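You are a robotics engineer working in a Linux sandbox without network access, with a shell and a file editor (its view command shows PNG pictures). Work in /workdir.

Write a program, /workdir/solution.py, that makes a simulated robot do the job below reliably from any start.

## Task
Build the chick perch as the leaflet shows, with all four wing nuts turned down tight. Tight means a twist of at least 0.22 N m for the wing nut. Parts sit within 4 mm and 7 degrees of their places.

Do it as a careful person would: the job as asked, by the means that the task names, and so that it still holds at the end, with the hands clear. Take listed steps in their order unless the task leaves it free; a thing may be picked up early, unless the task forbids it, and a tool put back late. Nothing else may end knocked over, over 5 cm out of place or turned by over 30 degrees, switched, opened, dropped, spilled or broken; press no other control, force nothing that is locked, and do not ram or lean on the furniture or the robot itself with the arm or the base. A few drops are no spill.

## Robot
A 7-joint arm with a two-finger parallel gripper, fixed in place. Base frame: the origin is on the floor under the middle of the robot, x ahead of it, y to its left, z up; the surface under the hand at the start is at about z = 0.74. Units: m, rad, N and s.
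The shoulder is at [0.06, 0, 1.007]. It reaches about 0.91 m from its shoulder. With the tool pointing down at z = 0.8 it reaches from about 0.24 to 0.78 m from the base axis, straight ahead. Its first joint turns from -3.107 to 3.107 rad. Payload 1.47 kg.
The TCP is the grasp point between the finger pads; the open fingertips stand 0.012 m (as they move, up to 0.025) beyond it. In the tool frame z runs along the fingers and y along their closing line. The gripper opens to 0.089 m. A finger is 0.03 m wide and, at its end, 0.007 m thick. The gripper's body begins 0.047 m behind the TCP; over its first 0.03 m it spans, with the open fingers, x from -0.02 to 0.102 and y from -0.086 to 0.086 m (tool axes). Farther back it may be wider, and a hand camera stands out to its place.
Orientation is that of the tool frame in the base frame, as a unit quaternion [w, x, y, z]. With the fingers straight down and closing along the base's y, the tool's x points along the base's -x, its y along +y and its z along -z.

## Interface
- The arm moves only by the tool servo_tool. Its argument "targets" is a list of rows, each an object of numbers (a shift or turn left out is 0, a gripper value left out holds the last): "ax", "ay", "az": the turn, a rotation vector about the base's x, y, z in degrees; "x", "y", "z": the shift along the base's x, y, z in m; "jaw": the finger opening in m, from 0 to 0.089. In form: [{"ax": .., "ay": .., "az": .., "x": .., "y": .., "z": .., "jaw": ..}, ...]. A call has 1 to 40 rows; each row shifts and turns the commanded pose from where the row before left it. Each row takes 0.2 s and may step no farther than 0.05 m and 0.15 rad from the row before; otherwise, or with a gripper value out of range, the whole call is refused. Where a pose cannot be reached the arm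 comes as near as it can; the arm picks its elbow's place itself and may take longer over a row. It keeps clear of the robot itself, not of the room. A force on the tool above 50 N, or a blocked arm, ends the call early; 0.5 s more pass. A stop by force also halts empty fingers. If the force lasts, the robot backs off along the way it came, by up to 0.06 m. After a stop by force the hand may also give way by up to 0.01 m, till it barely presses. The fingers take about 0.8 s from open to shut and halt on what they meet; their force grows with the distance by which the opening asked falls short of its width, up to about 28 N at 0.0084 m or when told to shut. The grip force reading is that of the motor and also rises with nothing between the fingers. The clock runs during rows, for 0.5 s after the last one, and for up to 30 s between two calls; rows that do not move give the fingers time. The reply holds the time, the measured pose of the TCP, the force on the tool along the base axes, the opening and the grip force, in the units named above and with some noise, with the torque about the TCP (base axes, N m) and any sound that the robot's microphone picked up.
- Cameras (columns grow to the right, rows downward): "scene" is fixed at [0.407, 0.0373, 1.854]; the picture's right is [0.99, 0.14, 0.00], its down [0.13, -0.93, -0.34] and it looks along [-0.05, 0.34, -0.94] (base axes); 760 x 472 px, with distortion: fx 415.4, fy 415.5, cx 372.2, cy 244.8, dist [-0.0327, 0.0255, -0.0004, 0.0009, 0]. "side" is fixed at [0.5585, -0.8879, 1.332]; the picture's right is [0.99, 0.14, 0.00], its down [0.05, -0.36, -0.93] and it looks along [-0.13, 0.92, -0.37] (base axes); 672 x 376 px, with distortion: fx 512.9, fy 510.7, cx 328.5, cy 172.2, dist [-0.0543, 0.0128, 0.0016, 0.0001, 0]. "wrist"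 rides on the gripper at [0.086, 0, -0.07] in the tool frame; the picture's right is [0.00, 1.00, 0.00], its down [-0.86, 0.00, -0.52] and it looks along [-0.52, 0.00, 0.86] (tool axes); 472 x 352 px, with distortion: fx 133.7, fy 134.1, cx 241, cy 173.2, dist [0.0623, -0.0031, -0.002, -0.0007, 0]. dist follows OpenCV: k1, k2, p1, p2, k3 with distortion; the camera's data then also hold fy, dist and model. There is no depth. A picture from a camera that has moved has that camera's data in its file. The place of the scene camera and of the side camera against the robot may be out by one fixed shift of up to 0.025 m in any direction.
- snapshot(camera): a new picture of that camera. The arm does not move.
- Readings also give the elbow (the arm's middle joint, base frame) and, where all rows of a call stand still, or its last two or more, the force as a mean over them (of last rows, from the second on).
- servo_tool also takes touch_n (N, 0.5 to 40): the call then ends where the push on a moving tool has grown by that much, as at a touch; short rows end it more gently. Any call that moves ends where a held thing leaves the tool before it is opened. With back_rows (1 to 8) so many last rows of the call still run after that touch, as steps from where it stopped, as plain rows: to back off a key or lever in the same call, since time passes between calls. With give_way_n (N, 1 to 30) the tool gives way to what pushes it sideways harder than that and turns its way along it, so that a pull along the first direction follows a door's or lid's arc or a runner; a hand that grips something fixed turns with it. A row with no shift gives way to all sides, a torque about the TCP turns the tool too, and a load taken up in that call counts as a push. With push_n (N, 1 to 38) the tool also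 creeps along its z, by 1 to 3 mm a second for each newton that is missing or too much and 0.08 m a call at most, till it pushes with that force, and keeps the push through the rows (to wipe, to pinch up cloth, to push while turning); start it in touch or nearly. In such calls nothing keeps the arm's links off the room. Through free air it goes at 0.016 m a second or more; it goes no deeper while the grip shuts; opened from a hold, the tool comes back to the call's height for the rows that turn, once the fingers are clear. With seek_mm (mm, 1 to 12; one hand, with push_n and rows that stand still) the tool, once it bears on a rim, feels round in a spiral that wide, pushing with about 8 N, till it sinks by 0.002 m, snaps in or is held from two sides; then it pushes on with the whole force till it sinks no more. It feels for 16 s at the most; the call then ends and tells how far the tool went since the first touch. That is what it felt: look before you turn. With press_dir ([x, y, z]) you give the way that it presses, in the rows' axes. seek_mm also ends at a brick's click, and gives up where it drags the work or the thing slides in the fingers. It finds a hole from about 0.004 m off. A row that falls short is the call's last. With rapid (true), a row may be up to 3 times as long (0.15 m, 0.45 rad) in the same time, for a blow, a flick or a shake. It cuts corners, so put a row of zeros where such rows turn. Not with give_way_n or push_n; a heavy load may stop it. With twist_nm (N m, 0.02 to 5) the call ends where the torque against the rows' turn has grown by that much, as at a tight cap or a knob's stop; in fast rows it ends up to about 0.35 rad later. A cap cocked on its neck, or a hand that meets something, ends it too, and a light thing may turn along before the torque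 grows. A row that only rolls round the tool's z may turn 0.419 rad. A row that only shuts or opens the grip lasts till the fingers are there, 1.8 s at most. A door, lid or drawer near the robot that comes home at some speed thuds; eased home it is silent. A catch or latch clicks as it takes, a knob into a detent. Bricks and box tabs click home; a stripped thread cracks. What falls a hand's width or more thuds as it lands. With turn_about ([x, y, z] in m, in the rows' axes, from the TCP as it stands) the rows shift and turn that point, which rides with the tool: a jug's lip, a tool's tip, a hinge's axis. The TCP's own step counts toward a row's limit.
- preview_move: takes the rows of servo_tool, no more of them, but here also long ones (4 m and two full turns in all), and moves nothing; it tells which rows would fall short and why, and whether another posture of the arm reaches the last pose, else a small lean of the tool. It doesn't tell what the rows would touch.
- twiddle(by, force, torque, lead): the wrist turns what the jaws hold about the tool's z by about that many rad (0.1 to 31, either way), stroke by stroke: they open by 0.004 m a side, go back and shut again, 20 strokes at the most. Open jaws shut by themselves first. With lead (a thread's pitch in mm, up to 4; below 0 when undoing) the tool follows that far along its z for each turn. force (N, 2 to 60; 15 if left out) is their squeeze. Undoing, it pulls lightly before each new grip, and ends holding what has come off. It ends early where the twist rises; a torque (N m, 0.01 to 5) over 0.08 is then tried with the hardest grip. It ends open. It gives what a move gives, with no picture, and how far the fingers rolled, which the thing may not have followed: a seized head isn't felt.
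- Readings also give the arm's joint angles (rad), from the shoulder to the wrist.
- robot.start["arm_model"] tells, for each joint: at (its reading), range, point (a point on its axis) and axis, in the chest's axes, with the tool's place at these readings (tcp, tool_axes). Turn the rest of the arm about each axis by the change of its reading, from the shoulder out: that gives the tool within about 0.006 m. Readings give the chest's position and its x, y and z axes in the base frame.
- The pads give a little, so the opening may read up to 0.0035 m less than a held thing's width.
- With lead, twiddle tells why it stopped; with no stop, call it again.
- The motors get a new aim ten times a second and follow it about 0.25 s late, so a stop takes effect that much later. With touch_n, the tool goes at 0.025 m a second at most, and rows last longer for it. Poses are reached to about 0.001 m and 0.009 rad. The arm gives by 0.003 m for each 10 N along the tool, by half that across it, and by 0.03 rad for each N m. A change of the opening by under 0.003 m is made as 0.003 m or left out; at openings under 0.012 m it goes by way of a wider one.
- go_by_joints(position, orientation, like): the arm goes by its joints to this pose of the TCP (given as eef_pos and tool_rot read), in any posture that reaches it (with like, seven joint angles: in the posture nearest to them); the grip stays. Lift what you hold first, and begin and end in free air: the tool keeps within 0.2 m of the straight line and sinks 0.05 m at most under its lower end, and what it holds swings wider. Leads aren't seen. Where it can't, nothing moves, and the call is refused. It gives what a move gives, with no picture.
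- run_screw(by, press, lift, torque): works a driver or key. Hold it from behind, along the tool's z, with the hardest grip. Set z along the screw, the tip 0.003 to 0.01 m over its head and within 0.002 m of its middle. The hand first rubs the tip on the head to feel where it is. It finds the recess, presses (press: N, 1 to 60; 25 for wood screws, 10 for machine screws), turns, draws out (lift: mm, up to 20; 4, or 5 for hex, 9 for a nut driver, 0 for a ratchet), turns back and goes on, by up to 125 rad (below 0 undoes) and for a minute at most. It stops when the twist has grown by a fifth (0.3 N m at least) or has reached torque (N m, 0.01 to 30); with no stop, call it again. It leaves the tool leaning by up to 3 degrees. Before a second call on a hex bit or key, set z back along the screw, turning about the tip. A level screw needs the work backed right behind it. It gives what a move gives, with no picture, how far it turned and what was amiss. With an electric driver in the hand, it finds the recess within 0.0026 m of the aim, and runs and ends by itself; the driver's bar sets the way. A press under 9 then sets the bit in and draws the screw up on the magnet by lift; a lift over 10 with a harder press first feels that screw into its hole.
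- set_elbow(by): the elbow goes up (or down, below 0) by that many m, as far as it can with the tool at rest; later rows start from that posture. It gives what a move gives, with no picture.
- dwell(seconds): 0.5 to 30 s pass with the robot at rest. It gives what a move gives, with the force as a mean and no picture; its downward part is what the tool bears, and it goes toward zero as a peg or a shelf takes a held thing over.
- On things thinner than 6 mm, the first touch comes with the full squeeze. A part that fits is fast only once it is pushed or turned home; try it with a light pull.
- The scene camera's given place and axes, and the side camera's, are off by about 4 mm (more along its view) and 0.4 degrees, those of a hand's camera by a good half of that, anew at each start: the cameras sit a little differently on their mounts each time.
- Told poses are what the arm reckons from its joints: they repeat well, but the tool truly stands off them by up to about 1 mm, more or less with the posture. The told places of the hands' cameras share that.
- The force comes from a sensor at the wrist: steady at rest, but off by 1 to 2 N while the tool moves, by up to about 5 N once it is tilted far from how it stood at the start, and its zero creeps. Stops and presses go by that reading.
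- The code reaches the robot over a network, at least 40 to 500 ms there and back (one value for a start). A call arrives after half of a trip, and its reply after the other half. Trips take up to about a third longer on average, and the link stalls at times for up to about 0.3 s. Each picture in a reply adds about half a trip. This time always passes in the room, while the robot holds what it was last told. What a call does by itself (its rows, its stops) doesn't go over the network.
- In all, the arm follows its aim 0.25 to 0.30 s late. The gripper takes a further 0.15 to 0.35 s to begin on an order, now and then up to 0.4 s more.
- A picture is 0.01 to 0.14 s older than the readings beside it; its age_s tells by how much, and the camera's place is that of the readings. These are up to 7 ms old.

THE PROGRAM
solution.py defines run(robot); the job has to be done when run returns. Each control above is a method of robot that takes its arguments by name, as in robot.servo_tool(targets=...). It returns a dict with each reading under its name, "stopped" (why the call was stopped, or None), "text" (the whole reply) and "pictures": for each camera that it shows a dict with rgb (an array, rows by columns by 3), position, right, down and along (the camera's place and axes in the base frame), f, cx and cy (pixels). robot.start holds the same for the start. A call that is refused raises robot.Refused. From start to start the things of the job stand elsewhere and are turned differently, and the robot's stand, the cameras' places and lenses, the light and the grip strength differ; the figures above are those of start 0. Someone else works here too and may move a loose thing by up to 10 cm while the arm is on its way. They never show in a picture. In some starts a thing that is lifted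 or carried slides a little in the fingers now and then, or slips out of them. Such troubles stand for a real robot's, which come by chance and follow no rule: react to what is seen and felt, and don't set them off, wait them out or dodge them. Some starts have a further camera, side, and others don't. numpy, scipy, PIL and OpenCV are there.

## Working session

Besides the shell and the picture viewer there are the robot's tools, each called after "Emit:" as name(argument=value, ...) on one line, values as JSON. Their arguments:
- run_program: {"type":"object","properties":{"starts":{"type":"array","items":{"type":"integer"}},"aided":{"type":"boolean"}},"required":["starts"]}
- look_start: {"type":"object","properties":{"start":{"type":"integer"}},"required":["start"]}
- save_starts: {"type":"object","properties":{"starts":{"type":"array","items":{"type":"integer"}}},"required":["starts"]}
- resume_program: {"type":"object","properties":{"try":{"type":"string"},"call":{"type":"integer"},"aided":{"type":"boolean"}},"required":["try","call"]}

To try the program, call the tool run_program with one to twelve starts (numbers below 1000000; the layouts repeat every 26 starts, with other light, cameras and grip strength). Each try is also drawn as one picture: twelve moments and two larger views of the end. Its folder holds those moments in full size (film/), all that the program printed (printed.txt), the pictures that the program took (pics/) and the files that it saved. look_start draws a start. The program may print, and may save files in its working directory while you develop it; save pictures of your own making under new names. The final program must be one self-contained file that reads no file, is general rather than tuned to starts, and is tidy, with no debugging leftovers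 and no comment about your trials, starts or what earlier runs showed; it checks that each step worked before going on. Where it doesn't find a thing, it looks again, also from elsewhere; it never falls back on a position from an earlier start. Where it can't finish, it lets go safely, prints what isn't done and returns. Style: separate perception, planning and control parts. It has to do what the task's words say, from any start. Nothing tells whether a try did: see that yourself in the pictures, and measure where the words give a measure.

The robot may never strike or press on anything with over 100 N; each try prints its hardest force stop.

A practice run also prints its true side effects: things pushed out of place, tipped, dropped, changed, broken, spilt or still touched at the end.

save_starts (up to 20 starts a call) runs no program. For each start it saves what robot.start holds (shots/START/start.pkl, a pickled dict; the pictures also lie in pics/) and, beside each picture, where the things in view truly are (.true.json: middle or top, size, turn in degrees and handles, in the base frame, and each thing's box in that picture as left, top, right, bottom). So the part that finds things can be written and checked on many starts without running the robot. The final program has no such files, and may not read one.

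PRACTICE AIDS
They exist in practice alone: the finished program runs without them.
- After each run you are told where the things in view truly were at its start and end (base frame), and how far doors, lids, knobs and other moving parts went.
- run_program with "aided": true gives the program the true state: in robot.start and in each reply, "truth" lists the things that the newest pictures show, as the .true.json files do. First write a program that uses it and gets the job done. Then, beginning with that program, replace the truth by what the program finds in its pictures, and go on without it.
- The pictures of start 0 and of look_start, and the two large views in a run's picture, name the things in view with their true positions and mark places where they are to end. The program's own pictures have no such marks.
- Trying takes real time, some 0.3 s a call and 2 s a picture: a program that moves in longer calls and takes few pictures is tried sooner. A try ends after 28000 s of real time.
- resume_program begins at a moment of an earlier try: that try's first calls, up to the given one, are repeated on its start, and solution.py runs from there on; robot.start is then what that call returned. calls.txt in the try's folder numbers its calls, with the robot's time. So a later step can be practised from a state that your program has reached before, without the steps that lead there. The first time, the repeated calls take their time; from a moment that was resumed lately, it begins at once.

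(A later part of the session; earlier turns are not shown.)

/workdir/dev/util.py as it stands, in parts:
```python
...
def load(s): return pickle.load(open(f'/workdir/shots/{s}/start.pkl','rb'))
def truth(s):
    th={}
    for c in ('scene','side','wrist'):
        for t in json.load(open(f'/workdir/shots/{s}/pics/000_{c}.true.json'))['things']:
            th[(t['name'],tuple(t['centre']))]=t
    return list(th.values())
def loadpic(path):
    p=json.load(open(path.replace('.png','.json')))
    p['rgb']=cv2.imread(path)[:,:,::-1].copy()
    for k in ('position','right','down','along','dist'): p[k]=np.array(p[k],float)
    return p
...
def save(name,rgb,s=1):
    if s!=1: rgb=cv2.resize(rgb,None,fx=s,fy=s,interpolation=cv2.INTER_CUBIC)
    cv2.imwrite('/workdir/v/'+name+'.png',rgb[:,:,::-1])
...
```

Emit:
resume_program(try="009_start20", call=85, aided=true)

```text
start 20: the program ran to its end; ended at 277 s after 89 calls; force stops 0; side effects: none; picture: runs/017_start20/film.png
truly, at the start (base frame, m): pale rail middle [0.446, 0.307, 0.749], turned 0.0 degrees; stained rail middle [0.492, 0.398, 0.749], turned 12.0 degrees; stained rail middle [0.464, 0.55, 0.749], turned 0.0 degrees; round spacer middle [0.387, -0.199, 0.762], turned -27.0 degrees; round spacer middle [0.485, -0.29, 0.762], turned -45.0 degrees; round spacer middle [0.601, -0.412, 0.762], turned 136.0 degrees; round spacer middle [0.291, -0.06, 0.762], turned 51.0 degrees; round spacer middle [0.456, -0.153, 0.762], turned -76.0 degrees; round spacer middle [0.723, -0.115, 0.762], turned 80.0 degrees; wooden peg middle [0.292, 0.023, 0.767], turned -56.0 degrees; wooden peg middle [0.284, -0.15, 0.767], turned 43.0 degrees; treat cup middle [0.565, -0.25, 0.784],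 turned -90.0 degrees; small mirror middle [0.565, -0.325, 0.806], turned 0.0 degrees; wing nut middle [0.69, -0.322, 0.75], turned 111.0 degrees; wing nut middle [0.347, -0.381, 0.75], turned 24.0 degrees; wing nut middle [0.615, -0.109, 0.75], turned -169.0 degrees
truly, at the end (base frame, m): pale rail middle [0.446, 0.307, 0.749], turned 0.0 degrees; stained rail middle [0.466, 0.1, 0.832], turned 90.0 degrees; stained rail middle [0.464, 0.55, 0.749], turned 0.0 degrees; round spacer middle [0.465, 0.226, 0.8], turned -117.0 degrees; round spacer middle [0.465, -0.025, 0.8], turned -135.0 degrees; round spacer middle [0.601, -0.412, 0.762], turned 136.0 degrees; round spacer middle [0.291, -0.06, 0.762], turned 51.0 degrees; round spacer middle [0.456, -0.153, 0.762], turned -76.0 degrees; round spacer middle [0.723, -0.115, 0.762], turned 80.0 degrees; wooden peg middle [0.292, 0.023, 0.767], turned -56.0 degrees; wooden peg middle [0.284, -0.15, 0.767], turned 43.0 degrees; treat cup middle [0.565, -0.25, 0.784], turned -95.0 degrees; small mirror middle [0.466, 0.1, 0.868], turned -90.0 degrees; wing nut middle [0.69, -0.322, 0.75], turned 111.0 degrees; wing nut middle [0.347, -0.381, 0.75], turned 24.0 degrees; wing nut middle [0.615, -0.109, 0.75], turned -169.0 degrees
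shut [ 0.5656 -0.2498  0.8135] F [0.4, -0.9, -0.2] 0.0456 27.4  [([0.566, -0.25, 0.785], -90.0, 0)] [[0.466, 0.101]]
up [ 0.5654 -0.2503  0.8631] F [0.4, -0.9, -0.3] 0.0456 27.6  [([0.565, -0.25, 0.834], -90.0, 0)] [[0.466, 0.101]]
down [0.4688 0.0998 0.8922] F [0.4, -0.8, 0.8] 0.0456 28.1 stop [([0.469, 0.1, 0.863], -90.0, 0)] [[0.466, 0.101]]
down [0.4675 0.1004 0.8922] F [0.2, -0.8, 0.4] 0.0456 28.3 stop [([0.468, 0.1, 0.863], -90.0, 0)] [[0.466, 0.101]]
down [0.4659 0.1004 0.8907] F [0.3, -1.0, -0.3] 0.0456 28.1 stop [([0.466, 0.1, 0.862], -90.0, 0)] [[0.466, 0.101]]
down [0.4664 0.0998 0.8751] F [0.5, -1.1, 0.4] 0.0456 27.5 stop [([0.466, 0.1, 0.847], -90.0, 0)] [[0.466, 0.1]]
back [ 0.565  -0.2497  0.8123] F [0.0, -1.1, 0.5] 0.0452 27.7 stop [([0.566, -0.25, 0.785], -95.0, 1)] [[0.466, 0.1]]
shut [ 0.565  -0.3252  0.8498] F [0.2, -1.0, 0.1] 0.0119 27.5  [([0.565, -0.325, 0.807], 1.0, 0)] [[0.466, 0.1]]
up [ 0.565  -0.3251  0.9005] F [0.3, -0.6, -0.5] 0.0119 27.6  [([0.565, -0.325, 0.857], 0.0, 0)] [[0.466, 0.1]]
down [0.468  0.1001 0.9341] F [0.5, -0.9, 0.4] 0.0119 27.9 stop [([0.468, 0.101, 0.885], -90.0, 0)] [[0.466, 0.1]]
down [0.4667 0.1004 0.9321] F [0.0, -1.1, -0.4] 0.0119 27.9 stop [([0.467, 0.101, 0.883], -90.0, 0)] [[0.466, 0.1]]
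down [0.4667 0.1001 0.9172] F [0.5, -0.9, 0.4] 0.0119 28.1 stop [([0.466, 0.1, 0.869], -90.0, 0)] [[0.466, 0.1]]
down [0.467  0.1001 0.9171] F [0.2, -1.5, 0.6] 0.0119 27.6 stop [([0.466, 0.1, 0.869], -90.0, 1)] [[0.466, 0.1]]
end [0.4663 0.1003 0.977 ] F [0.7, -0.8, -0.2] 0.0299 0.1  [([0.466, 0.1, 0.868], -90.0, 0)] [[0.466, 0.1]]
```

```bash
cd /workdir/dev; cat >> util.py <<'E'
def basepose(s):
    c=[t for t in truth(s%26) if t['name']=='treat cup'][0]; a=np.radians(c['yaw']+90)
    R=np.array([[np.cos(a),-np.sin(a),0],[np.sin(a),np.cos(a),0],[0,0,1]])
    t=np.array(c['centre'])-R@[0.1,-0.35,0]; t[2]=0
    return R,t
E
cat > t.py <<'E'
from util import *
im=np.full((700,1300,3),255,np.uint8)
def px(p): return (int(650-p[1]*900),int(400-p[0]*900))
col={'round spacer':(200,150,0),'wooden peg':(200,0,0),'wing nut':(0,0,255),'pale rail':(200,200,0),'stained rail':(120,40,0)}
for s in range(26):
    R,t=basepose(s)
    cv2.drawMarker(im,px((np.array([0.06,0,0])-t)@R),(0,0,0),cv2.MARKER_CROSS,8)
    print(s,t[:2].round(3),round(np.hypot(t[0]-0.06,t[1]),3),round(np.degrees(np.arctan2(t[1],t[0]-0.06))),end=' | ')
    for k in truth(s):
        p=(np.array(k['centre'])-t)@R
        if 'rail' in k['name']:
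            a=np.radians(k['yaw']); d=np.array([np.cos(a),np.sin(a),0])@R*0.165
            cv2.line(im,px(p-d),px(p+d),col[k['name']],1)
        elif k['name'] in col: cv2.circle(im,px(p),4,col[k['name']],-1)
for a,b in (((-0.125,-0.17),(0.125,0.17)),((0.074,-0.45),(0.126,-0.212)),((0.228,0.04),(0.376,0.47))): cv2.rectangle(im,px(a),px(b),(0,0,0),1)
for g in np.arange(-0.7,0.71,0.1): cv2.putText(im,'%.1f'%g,px((0.42,g+0.01)),0,0.4,(0,0,0)); cv2.putText(im,'%.1f'%g,px((g,0.71)),0,0.4,(0,0,0))
save('a',im)
E
python3 t.py
```

```text
0 [0.329 0.4  ] 0.482 56 | 1 [0.465 0.15 ] 0.432 20 | 2 [0.294 0.435] 0.494 62 | 3 [0.258 0.47 ] 0.51 67 | 4 [0.515 0.1  ] 0.466 12 | 5 [0.465 0.15 ] 0.432 20 | 6 [0.465 0.1  ] 0.417 14 | 7 [0.465 0.2  ] 0.452 26 | 8 [0.364 0.364] 0.474 50 | 9 [0.515 0.2  ] 0.497 24 | 10 [0.364 0.364] 0.474 50 | 11 [0.294 0.506] 0.557 65 | 12 [0.364 0.435] 0.53 55 | 13 [0.515 0.05 ] 0.458 6 | 14 [0.294 0.435] 0.494 62 | 15 [0.329 0.4  ] 0.482 56 | 16 [0.465 0.1  ] 0.417 14 | 17 [0.223 0.506] 0.531 72 | 18 [0.294 0.435] 0.494 62 | 19 [0.465 0.05 ] 0.408 7 | 20 [0.465 0.1  ] 0.417 14 | 21 [0.329 0.4  ] 0.482 56 | 22 [0.258 0.47 ] 0.51 67 | 23 [0.294 0.506] 0.557 65 | 24 [0.465 0.1  ] 0.417 14 | 25 [0.329 0.4  ] 0.482 56 | 
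```

View /workdir/v/a.png

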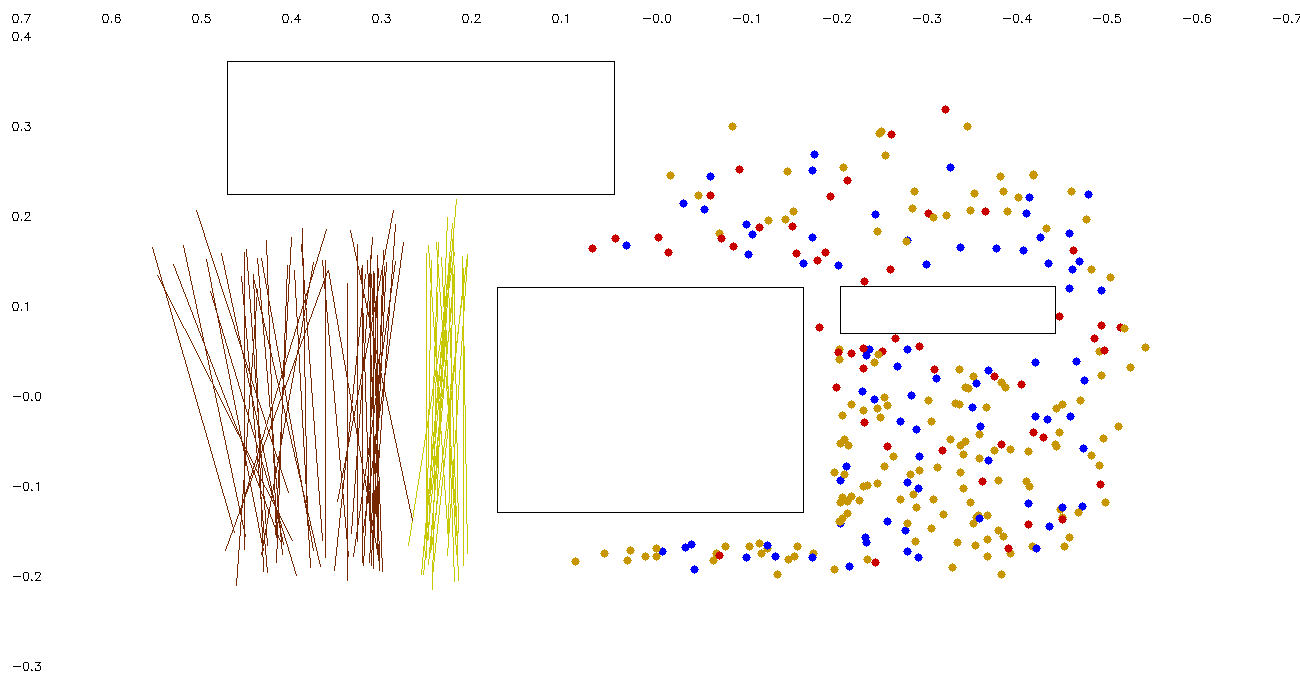

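```bash
cd /workdir/dev; ls src; cat > t.py <<'E'
from util import *
for s in range(26):
    d=load(s); print(s,d['eef_pos'],d['joint angles'],d['elbow'])
print(d.keys()); 
for j in d['arm_model']['joints'] if 'joints' in d['arm_model'] else [d['arm_model']]: print(j)
print(d['pictures']['wrist'].keys())
E
python3 t.py; grep -h -i -A3 "preview" ../runs/*/printed.txt | head -20
```

```text
0 [0.4197, 0.3312, 1.0402] [0.712, 0.03, 0.031, 1.796, -0.002, 1.312, -2.398] [0.105, 0.041, 1.298]
1 [0.3954, -0.2408, 1.084] [-0.689, -0.223, 0.058, 1.941, 0.014, 1.424, 2.506] [0.051, 0.011, 1.3039]
2 [0.2591, 0.3446, 1.0015] [0.988, -0.26, 0.054, 2.211, 0.012, 1.192, -2.107] [0.044, -0.0191, 1.304]
3 [0.3663, 0.1716, 1.0735] [1.098, -0.494, -0.452, 2.149, -0.209, 1.447, -2.421] [0.0358, -0.0969, 1.287]
4 [0.4373, -0.1519, 1.0356] [-0.723, -0.257, 0.302, 2.098, 0.079, 1.29, 2.69] [0.051, 0.029, 1.3029]
5 [0.4475, -0.2446, 1.0862] [-0.606, -0.068, 0.04, 1.775, 0.002, 1.435, 2.574] [0.088, -0.0168, 1.303]
6 [0.4608, -0.0417, 1.0155] [1.375, 1.082, -2.068, 2.075, 0.899, 1.712, 2.265] [0.1529, 0.2328, 1.167]
7 [0.3984, 0.2354, 1.0341] [0.808, -0.227, -0.18, 2.082, -0.042, 1.285, -2.498] [0.056, -0.0181, 1.3039]
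8 [0.409, -0.2165, 1.0454] [-0.714, -0.234, 0.14, 2.059, 0.033, 1.314, 2.557] [0.0519, 0.017, 1.3041]
9 [0.2548, -0.2709, 1.004] [-0.929, -0.49, -0.016, 2.396, -0.009, 1.234, 2.201] [0.0041, 0.0731, 1.2898]
10 [0.4618, -0.2109, 1.0509] [-0.52, -0.089, 0.035, 1.899, 0.003, 1.33, 2.655] [0.084, -0.0118, 1.303]
11 [0.4441, 0.1947, 1.0422] [1.133, -0.204, -0.604, 2.002, -0.119, 1.309, -2.573] [0.0799, -0.0279, 1.303]
12 [0.3697, 0.1602, 1.008] [1.141, -0.525, -0.552, 2.335, -0.278, 1.276, -2.405] [0.04, -0.1099, 1.2829]
13 [0.4557, -0.083, 1.0738] [-1.705, -0.766, 1.031, 1.951, 0.639, 1.634, 2.36] [0.1291, 0.1761, 1.2369]
14 [0.1915, 0.3642, 1.0655] [1.222, -0.311, 0.002, 2.075, 0.002, 1.377, -1.918] [0.046, -0.0369, 1.3021]
15 [0.4409, 0.0561, 1.0864] [1.478, -0.689, -0.93, 1.983, -0.534, 1.611, -2.492] [0.0871, -0.165, 1.2529]
16 [0.4894, -0.2136, 0.9975] [-0.34, 0.014, -0.122, 1.936, 0.002, 1.19, 2.679] [0.1109, -0.0251, 1.2991]
17 [0.4889, 0.0038, 0.9991] [1.503, -0.66, -1.206, 2.079, -0.625, 1.375, -2.621] [0.0979, -0.1682, 1.2501]
18 [0.2067, 0.3099, 1.0392] [1.093, -0.464, 0.028, 2.276, 0.016, 1.328, -2.025] [0.0201, -0.0741, 1.292]
19 [0.4584, -0.0664, 1.0953] [-1.691, -0.759, 1.016, 1.885, 0.63, 1.695, 2.4] [0.1259, 0.1749, 1.2389]
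20 [0.3219, -0.2859, 1.0664] [-0.836, -0.311, 0.007, 2.072, 0.002, 1.381, 2.311] [0.0341, 0.0292, 1.302]
21 [0.3842, -0.0064, 1.0918] [1.306, -0.934, -0.77, 2.114, -0.606, 1.759, -2.487] [0.0391, -0.2149, 1.2109]
22 [0.0888, 0.4886, 1.0159] [1.494, 0.04, 0.017, 1.854, -0.002, 1.248, -1.628] [0.0639, 0.0638, 1.2981]
23 [0.4458, 0.1228, 1.0265] [1.618, -0.604, -1.038, 2.096, -0.52, 1.407, -2.377] [0.1119, -0.1419, 1.2631]
24 [0.458, -0.0662, 1.0348] [-1.665, -0.819, 1.072, 2.056, 0.696, 1.562, 2.363] [0.124, 0.192, 1.2249]
25 [0.4337, 0.3117, 0.9956] [0.618, 0.038, 0.08, 1.913, -0.003, 1.19, -2.442] [0.1101, 0.0402, 1.2978]
dict_keys(['stopped', 'text', 'clock', 'eef_pos', 'tool_rot', 'contact_force', 'wrist_torque', 'finger_gap', 'gripper_force', 'joint angles', 'elbow', 'chest position', 'chest axes', 'pictures', 'arm_model'])
{'at': [0.61732, 0.03892, 0.07941, 1.91236, -0.00332, 1.19049, -2.44241], 'range': [[-3.05433, 3.05433], [-2.02458, 2.05949], [-3.05433, 3.05433], [-0.05236, 3.15905], [-3.05433, 3.05433], [-1.65806, 3.10669], [-3.05433, 3.05433]], 'point': [[0.06, 0.0, 0.0], [0.06, 0.0, 0.0], [0.0693, 0.0066, 0.2928], [0.1095, 0.0403, 0.2907], [0.3754, 0.263, 0.2356], [0.3754, 0.263, 0.2356], [0.4336, 0.3118, 0.1385]], 'axis': [[0.0, 0.0, 1.0], [-0.5788, 0.8154, 0.0], [0.0318, 0.0226, 0.9992], [-0.6417, 0.7669, 0.0031], [0.7114, 0.5968, -0.3712], [-0.6427, 0.7661, 0.0], [0.0, -0.0001, -1.0]], 'slides': [False, False, False, False, False, False, False], 'tcp': [0.4336, 0.3118, -0.0113], 'tool_axes': [[-1.0, 0.0013, 0.0], [0.0013, 1.0, -0.0001], [0.0, -0.0001, -1.0]]}
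dict_keys(['position', 'right', 'down', 'along', 'f', 'cx', 'cy', 'fy', 'dist', 'model', 'age_s', 'rgb'])
```

```bash
cd /workdir/dev; python3 -c "
import numpy as np
names='cx cy cz crx cry crz bx by byaw bias x0 x1 yo yi top n0 n1 nz c0 c1 cz1 hr hy b1 b2 t1 t2 br by_'.split()
print({k:round(float(x),5) for k,x in zip(names,np.load('p1.npy'))})"; cat > t.py <<'E'
from util import *
seen={}
for s in range(26):
    for t in truth(s): seen.setdefault(t['name'],set()).add(tuple(t['size']))
print(seen)
fs=sorted(glob.glob('/workdir/runs/005_start20/pics/*wrist.png'))
ims=[loadpic(fs[k])['rgb'] for k in (3,9,14,22)]
save('a',np.vstack([np.hstack(ims[:2]),np.hstack(ims[2:])]),1.6)
E
python3 t.py
```

```text
{'cx': 0.00297, 'cy': 0.00011, 'cz': 0.00104, 'crx': -0.00656, 'cry': 0.00284, 'crz': -0.00095, 'bx': 0.47593, 'by': 0.09961, 'byaw': -0.0005, 'bias': 0.17032, 'x0': -0.13501, 'x1': 0.11516, 'yo': 0.16957, 'yi': 0.08044, 'top': 0.77751, 'n0': -0.11303, 'n1': -0.0769, 'nz': 0.76946, 'c0': -0.0122, 'c1': 0.0774, 'cz1': 0.77734, 'hr': 0.00393, 'hy': 0.12489, 'b1': -0.00438, 'b2': 0.08484, 't1': 0.84797, 't2': 0.89525, 'br': 0.00231, 'by_': 0.1246}
{'pale rail': {(0.33, 0.034, 0.019)}, 'stained rail': {(0.33, 0.034, 0.019)}, 'round spacer': {(0.035, 0.035, 0.045)}, 'wooden peg': {(0.019, 0.019, 0.055)}, 'treat cup': {(0.046, 0.046, 0.043)}, 'small mirror': {(0.056, 0.012, 0.087)}, 'wing nut': {(0.039, 0.018, 0.021)}}
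```

View /workdir/v/a.png

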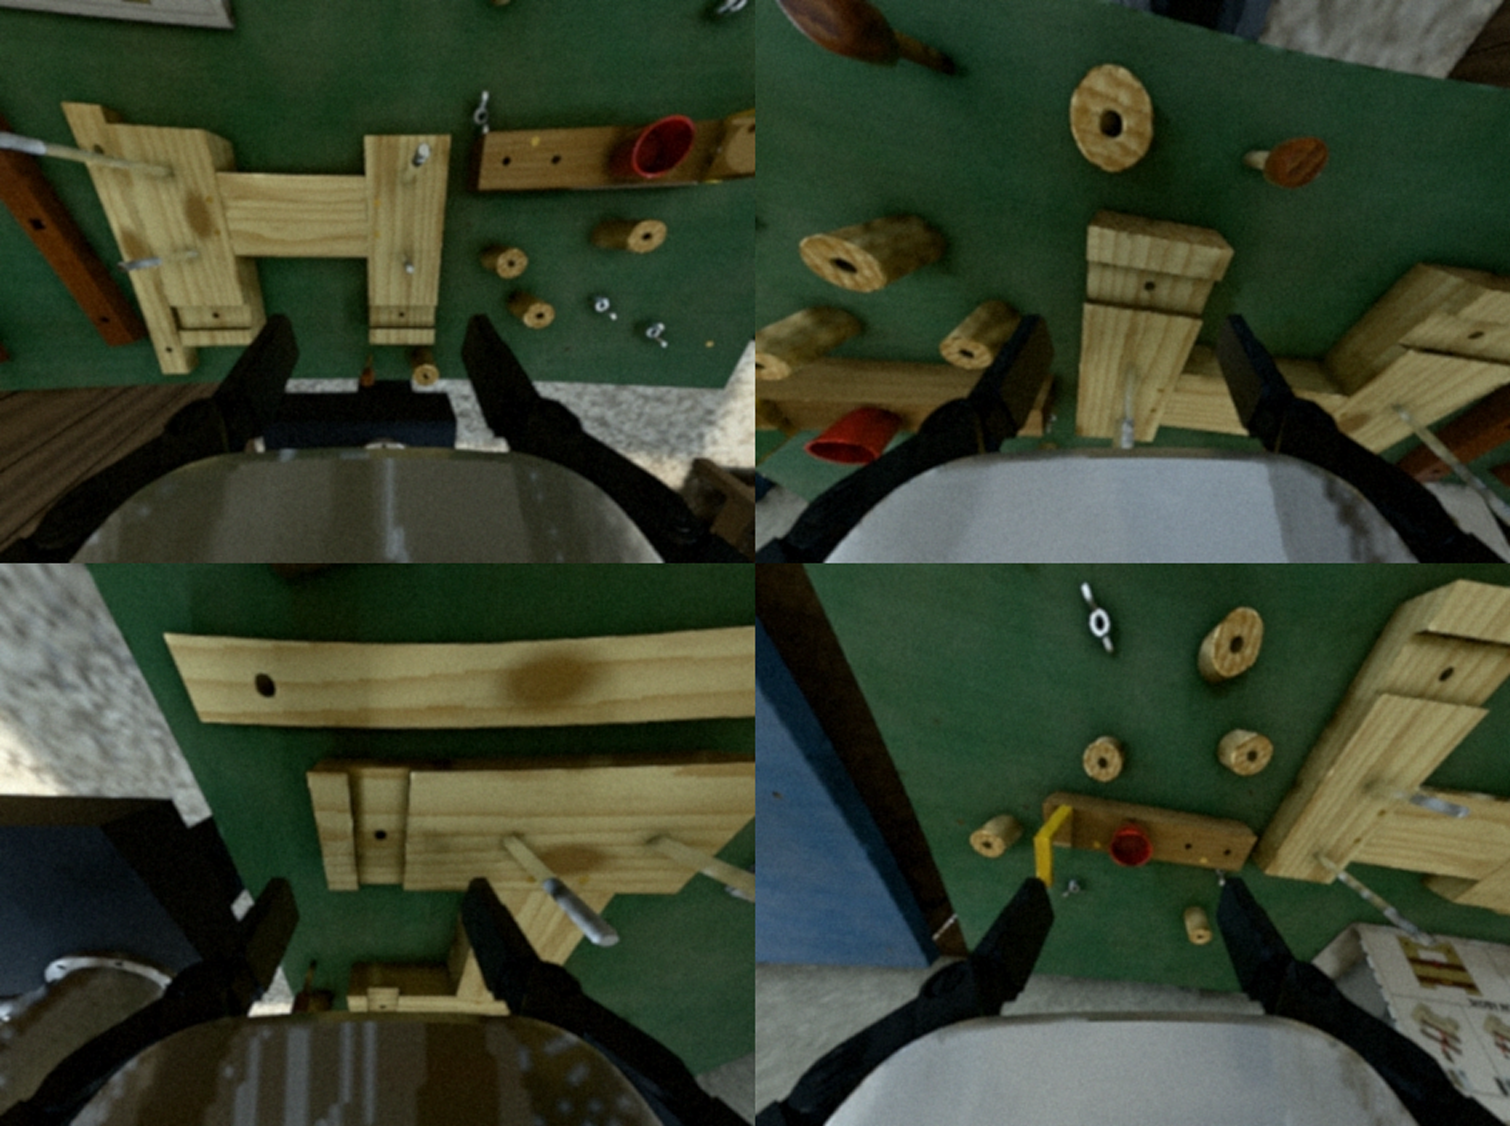

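```bash
cd /workdir/dev/src; cat > a_geometry.py <<'E'
"""Builds the chick perch with one arm and the camera on its hand.

The parts of this file: geometry, models (kit and hand), perception, planning, control, the job.
Poses are 4 x 4 matrices in the robot's base frame; units are m, rad and N.
"""
from collections import namedtuple

import cv2
import numpy as np
from scipy import ndimage
from scipy.spatial.transform import Rotation

# ======================================================================================
# Geometry
# ======================================================================================

TABLE = 0.74
SHOULDER = np.array([0.06, 0.0, 1.007])
UP = np.array([0.0, 0.0, 1.0])
DEG = np.pi / 180
inv = np.linalg.inv
norm = np.linalg.norm


def shift(x=0.0, y=0.0, z=0.0):
    pose = np.eye(4)
    pose[:3, 3] = x, y, z
    return pose


def turn(x=0.0, y=0.0, z=0.0):
    """The pose turned by a rotation vector."""
    pose = np.eye(4)
    pose[:3, :3] = cv2.Rodrigues(np.array([x, y, z], float))[0]
    return pose


def nudge(step):
    """The pose given by three shifts and a rotation vector."""
    return shift(*step[:3]) @ turn(*step[3:])


def apply(pose, points):
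    return np.asarray(points) @ pose[:3, :3].T + pose[:3, 3]


def place_of(pose):
    return pose[:3, 3]


def yaw_of(pose):
    return np.arctan2(pose[1, 0], pose[0, 0])


def lean_of(pose):
    """The angle between a pose's z axis and the vertical."""
    return np.arccos(np.clip(pose[2, 2], -1, 1))


def turn_between(start, end):
    return Rotation.from_matrix(end[:3, :3] @ start[:3, :3].T).as_rotvec()


def turned_about(pose, point, rotation):
    """The pose turned about a point by a rotation vector in the base's axes."""
    return shift(*point) @ turn(*rotation) @ shift(*-np.asarray(point)) @ pose


def standing(x, y, yaw=0.0, z=TABLE):
    return shift(x, y, z) @ turn(z=yaw)


def azimuth(point):
    return np.arctan2(point[1] - SHOULDER[1], point[0] - SHOULDER[0])


def hand_down(point, heading, tilt=0.0):
    """A tool pose with the fingers down and the camera towards heading; tilt raises the camera."""
    return standing(point[0], point[1], heading, point[2]) @ turn(y=-tilt) @ turn(x=np.pi)


def to_polar(tool):
    """A tool pose as radius, azimuth, height, roll from the outward direction and two leans."""
    point = place_of(tool)
    local = turn(z=-azimuth(point)) @ tool
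    axis = np.cross(-UP, local[:3, 2])
    lean = axis * np.arccos(np.clip(-local[2, 2], -1, 1)) / max(norm(axis), 1e-9)
    roll = yaw_of(turn(*-lean) @ local)
    return np.array([norm((point - SHOULDER)[:2]), azimuth(point), point[2], roll, lean[0], lean[1]])


def from_polar(polar):
    radius, bearing, height, roll, lean_x, lean_y = polar
    return (standing(SHOULDER[0], SHOULDER[1], bearing, height) @ shift(radius)
            @ turn(lean_x, lean_y) @ turn(z=roll) @ turn(x=np.pi))


def line(start, end, step=0.03, swing=0.12):
    """Evenly spaced poses on the straight way, without its start."""
    way, rotation = place_of(end) - place_of(start), turn_between(start, end)
    count = int(max(1, np.ceil(norm(way) / step), np.ceil(norm(rotation) / swing)))
    return [shift(*way * part) @ turned_about(start, place_of(start), rotation * part)
            for part in np.arange(1, count + 1) / count]


E
cat > collect.py <<'E'
import pickle
def take(r):
    w,x,y,z=r['tool_rot']; T=np.eye(4); T[:3,:3]=Rotation.from_quat([x,y,z,w]).as_matrix(); T[:3,3]=r['eef_pos']; return T
def run(robot):
    T=take(robot.start); views=[]
    def follow(path,**kw):
        nonlocal T
        dense=[];last=T
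        for p in path: dense+=line(last,p,0.045,0.14); last=p
        for i in range(0,len(dense),40):
            rows=[];last=T
            for p in dense[i:i+40]:
                d=place_of(p)-place_of(last); w=turn_between(last,p)/DEG; last=p
                rows.append(dict(x=d[0],y=d[1],z=d[2],ax=w[0],ay=w[1],az=w[2],jaw=0.089))
            r=robot.servo_tool(targets=rows); T=take(r)
        if norm(place_of(T)-place_of(path[-1]))>0.003: print('short',r['text'][-400:])
    def go(G):
        a,b=to_polar(T),to_polar(G); n=int(max(1,np.ceil(abs(b-a)/[0.04,0.06,0.04,0.11,0.1,0.1]).max()))
        follow([from_polar(a+(b-a)*k/n) for k in range(1,n+1)])
    def snap(tag):
        r=robot.snapshot(camera='wrist'); p=r['pictures']['wrist']; p['rgb']=cv2.imencode('.png',p['rgb'])[1]; views.append((tag,T,p))
    follow([shift(z=1.09-T[2,3])@T])
    G=from_polar([0.40,azimuth(place_of(T)),1.09,0,0,0]); from_q=Rotation.from_matrix(G[:3,:3]).as_quat()
    r=robot.go_by_joints(position=list(place_of(G)),orientation=[from_q[3],*from_q[:3]],like=[azimuth(place_of(T)),-0.2,0,1.9,0,1.4,0]); T=take(r); print(r['joint angles'],r['clock'])
    azs=[-30,0,30,60,90]
    for az in (azs if azimuth(place_of(T))<0.5 else azs[::-1]):
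        go(from_polar([0.42,az*DEG,1.09,0,0,-15*DEG])); snap('high')
    c=[t for t in robot.start['truth'] if t['name']=='treat cup'][0]
    B=standing(c['centre'][0],c['centre'][1],(c['yaw']+90)*DEG)@shift(-0.1,0.35)
    az=azimuth(place_of(B))
    for roll,tilt in ((-140,0),(-70,0),(0,-15),(0,25),(70,0),(140,0)):
        go(hand_down(place_of(B)+[0,0,0.2],az+roll*DEG,tilt*DEG)); snap('cal')
    for j,y in enumerate((0.44,0.27,0.05,-0.15,-0.32,-0.49)):
        for x in (-0.13,0.03,0.2)[::(1,-1)[j%2]]:
            if y>0.1 and x>0.1: x=0.12
            p=apply(B,[x,y,0.19]); r=min(norm((p-SHOULDER)[:2])-0.06,0.66)
            go(from_polar([max(r,0.27),azimuth(p),0.93,0,0,0])); snap('low')
    r=robot.preview_move(targets=[dict(x=0.3),dict(x=-0.3)]); print({k:v for k,v in r.items()})
    r=robot.preview_move(targets=[dict(z=0.01)]); print({k:v for k,v in r.items()})
    pickle.dump((views,B,robot.start['truth']),open('views.pkl','wb'))
E
cat a_geometry.py collect.py > ../../solution.py
```

```text
(no output)
```

Emit:
run_program(starts=[6], aided=true)

```text
start 6: the program ran to its end; ended at 81 s after 63 calls; force stops 0; side effects: none; picture: runs/018_start6/film.png
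truly, at the start (base frame, m): pale rail middle [0.483, 0.321, 0.749], turned -1.0 degrees; stained rail middle [0.514, 0.416, 0.749], turned -11.0 degrees; stained rail middle [0.519, 0.553, 0.749], turned -162.0 degrees; round spacer middle [0.422, -0.404, 0.762], turned 169.0 degrees; round spacer middle [0.291, 0.105, 0.762], turned 85.0 degrees; round spacer middle [0.32, -0.287, 0.762], turned 117.0 degrees; round spacer middle [0.343, -0.356, 0.762], turned 168.0 degrees; round spacer middle [0.714, 0.077, 0.762], turned -170.0 degrees; round spacer middle [0.353, -0.133, 0.762], turned -33.0 degrees; wooden peg middle [0.62, -0.086, 0.767], turned -138.0 degrees; wooden peg middle [0.546, -0.423, 0.767], turned -111.0 degrees; treat cup middle [0.565, -0.25, 0.784], turned -90.0 degrees; small mirror middle [0.565, -0.325, 0.806], turned 0.0 degrees; wing nut middle [0.367, -0.198, 0.75], turned -112.0 degrees; wing nut middle [0.436, -0.267, 0.75], turned 25.0 degrees; wing nut middle [0.291, -0.039, 0.75], turned 131.0 degrees
truly, at the end (base frame, m): pale rail middle [0.483, 0.321, 0.749], turned -1.0 degrees; stained rail middle [0.514, 0.416, 0.749], turned -11.0 degrees; stained rail middle [0.519, 0.553, 0.749], turned -162.0 degrees; round spacer middle [0.422, -0.404, 0.762], turned 169.0 degrees; round spacer middle [0.291, 0.105, 0.762], turned 85.0 degrees; round spacer middle [0.32, -0.287, 0.762], turned 117.0 degrees; round spacer middle [0.343, -0.356, 0.762], turned 168.0 degrees; round spacer middle [0.714, 0.077, 0.762], turned -170.0 degrees; round spacer middle [0.353, -0.133, 0.762], turned -33.0 degrees; wooden peg middle [0.62, -0.086, 0.767], turned -138.0 degrees; wooden peg middle [0.546, -0.423, 0.767], turned -111.0 degrees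; treat cup middle [0.565, -0.25, 0.784], turned -90.0 degrees; small mirror middle [0.565, -0.325, 0.806], turned 0.0 degrees; wing nut middle [0.367, -0.198, 0.75], turned -112.0 degrees; wing nut middle [0.436, -0.267, 0.75], turned 25.0 degrees; wing nut middle [0.291, -0.039, 0.75], turned 131.0 degrees
75], 'size': [0.039, 0.018, 0.021], 'yaw': 131.0, 'tilt': 0, 'foot_top_z': [0.74, 0.761]}], 'pictures': {}}
{'stopped': None, 'text': 'every row is in reach', 'every row is in reach': '', 'truth': [{'name': 'pale rail', 'centre': [0.483, 0.321, 0.749], 'size': [0.33, 0.034, 0.019], 'yaw': -1.0, 'tilt': 0, 'foot_top_z': [0.74, 0.759]}, {'name': 'stained rail', 'centre': [0.514, 0.416, 0.749], 'size': [0.33, 0.034, 0.019], 'yaw': -11.0, 'tilt': 0, 'foot_top_z': [0.74, 0.759]}, {'name': 'stained rail', 'centre': [0.519, 0.553, 0.749], 'size': [0.33, 0.034, 0.019], 'yaw': -162.0, 'tilt': 0, 'foot_top_z': [0.74, 0.759]}, {'name': 'round spacer', 'centre': [0.422, -0.404, 0.762], 'size': [0.035, 0.035, 0.045], 'yaw': 169.0, 'tilt': 0, 'foot_top_z': [0.74, 0.785]}, {'name': 'round spacer', 'centre': [0.291, 0.105, 0.762], 'size': [0.035, 0.035, 0.045], 'yaw': 85.0, 'tilt': 0, 'foot_top_z': [0.74, 0.785]}, {'name': 'round spacer', 'centre': [0.32, -0.287, 0.762], 'size': [0.035, 0.035, 0.045], 'yaw': 117.0, 'tilt': 0, 'foot_top_z': [0.74, 0.785]}, {'name': 'round spacer', 'centre': [0.343, -0.356, 0.762], 'size': [0.035, 0.035, 0.045], 'yaw': 168.0, 'tilt': 0, 'foot_top_z': [0.74, 0.785]}, {'name': 'round spacer', 'centre': [0.714, 0.077, 0.762], 'size': [0.035, 0.035, 0.045], 'yaw': -170.0, 'tilt': 0, 'foot_top_z': [0.74, 0.785]}, {'name': 'round spacer', 'centre': [0.353, -0.133, 0.762], 'size': [0.035, 0.035, 0.045], 'yaw': -33.0, 'tilt': 0, 'foot_top_z': [0.74, 0.785]},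 {'name': 'wooden peg', 'centre': [0.62, -0.086, 0.767], 'size': [0.019, 0.019, 0.055], 'yaw': -138.0, 'tilt': 0, 'foot_top_z': [0.74, 0.795]}, {'name': 'wooden peg', 'centre': [0.546, -0.423, 0.767], 'size': [0.019, 0.019, 0.055], 'yaw': -111.0, 'tilt': 0, 'foot_top_z': [0.74, 0.795]}, {'name': 'treat cup', 'centre': [0.565, -0.25, 0.784], 'size': [0.046, 0.046, 0.043], 'yaw': -90.0, 'tilt': 0, 'foot_top_z': [0.763, 0.806]}, {'name': 'small mirror', 'centre': [0.565, -0.325, 0.806], 'size': [0.056, 0.012, 0.087], 'yaw': 0.0, 'tilt': 0, 'foot_top_z': [0.763, 0.85]}, {'name': 'wing nut', 'centre': [0.367, -0.198, 0.75], 'size': [0.039, 0.018, 0.021], 'yaw': -112.0, 'tilt': 0, 'foot_top_z': [0.74, 0.761]}, {'name': 'wing nut', 'centre': [0.436, -0.267, 0.75], 'size': [0.039, 0.018, 0.021], 'yaw': 25.0, 'tilt': 0, 'foot_top_z': [0.74, 0.761]}, {'name': 'wing nut', 'centre': [0.291, -0.039, 0.75], 'size': [0.039, 0.018, 0.021], 'yaw': 131.0, 'tilt': 0, 'foot_top_z': [0.74, 0.761]}], 'pictures': {}}
```

```bash
cd /workdir; head -c 700 runs/018_start6/printed.txt; cd dev/src; python3 - <<'E'
s=open('collect.py').read()
s='\n'.join(l for l in s.split('\n') if 'preview_move' not in l).replace("; print(r['joint angles'],r['clock'])","")
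open('collect.py','w').write(s)
E
cat a_geometry.py collect.py > ../../solution.py; du -sh /workdir/runs; df -h /workdir | tail -1
```

```text
[-0.103, -0.264, -0.003, 1.963, 0.002, 1.443, -0.003] 5.2
{'stopped': None, 'text': 'every row is in reach', 'every row is in reach': '', 'truth': [{'name': 'pale rail', 'centre': [0.483, 0.321, 0.749], 'size': [0.33, 0.034, 0.019], 'yaw': -1.0, 'tilt': 0, 'foot_top_z': [0.74, 0.759]}, {'name': 'stained rail', 'centre': [0.514, 0.416, 0.749], 'size': [0.33, 0.034, 0.019], 'yaw': -11.0, 'tilt': 0, 'foot_top_z': [0.74, 0.759]}, {'name': 'stained rail', 'centre': [0.519, 0.553, 0.749], 'size': [0.33, 0.034, 0.019], 'yaw': -162.0, 'tilt': 0, 'foot_top_z': [0.74, 0.759]}, {'name': 'round spacer', 'centre': [0.422, -0.404, 0.762], 'size': [0.035, 0.035, 0.045], 'yaw': 169.0, 'tilt': 0, 'foot_top_z162M	/workdir/runs
/dev/vda        252G  1.7G   80G   2% /
```

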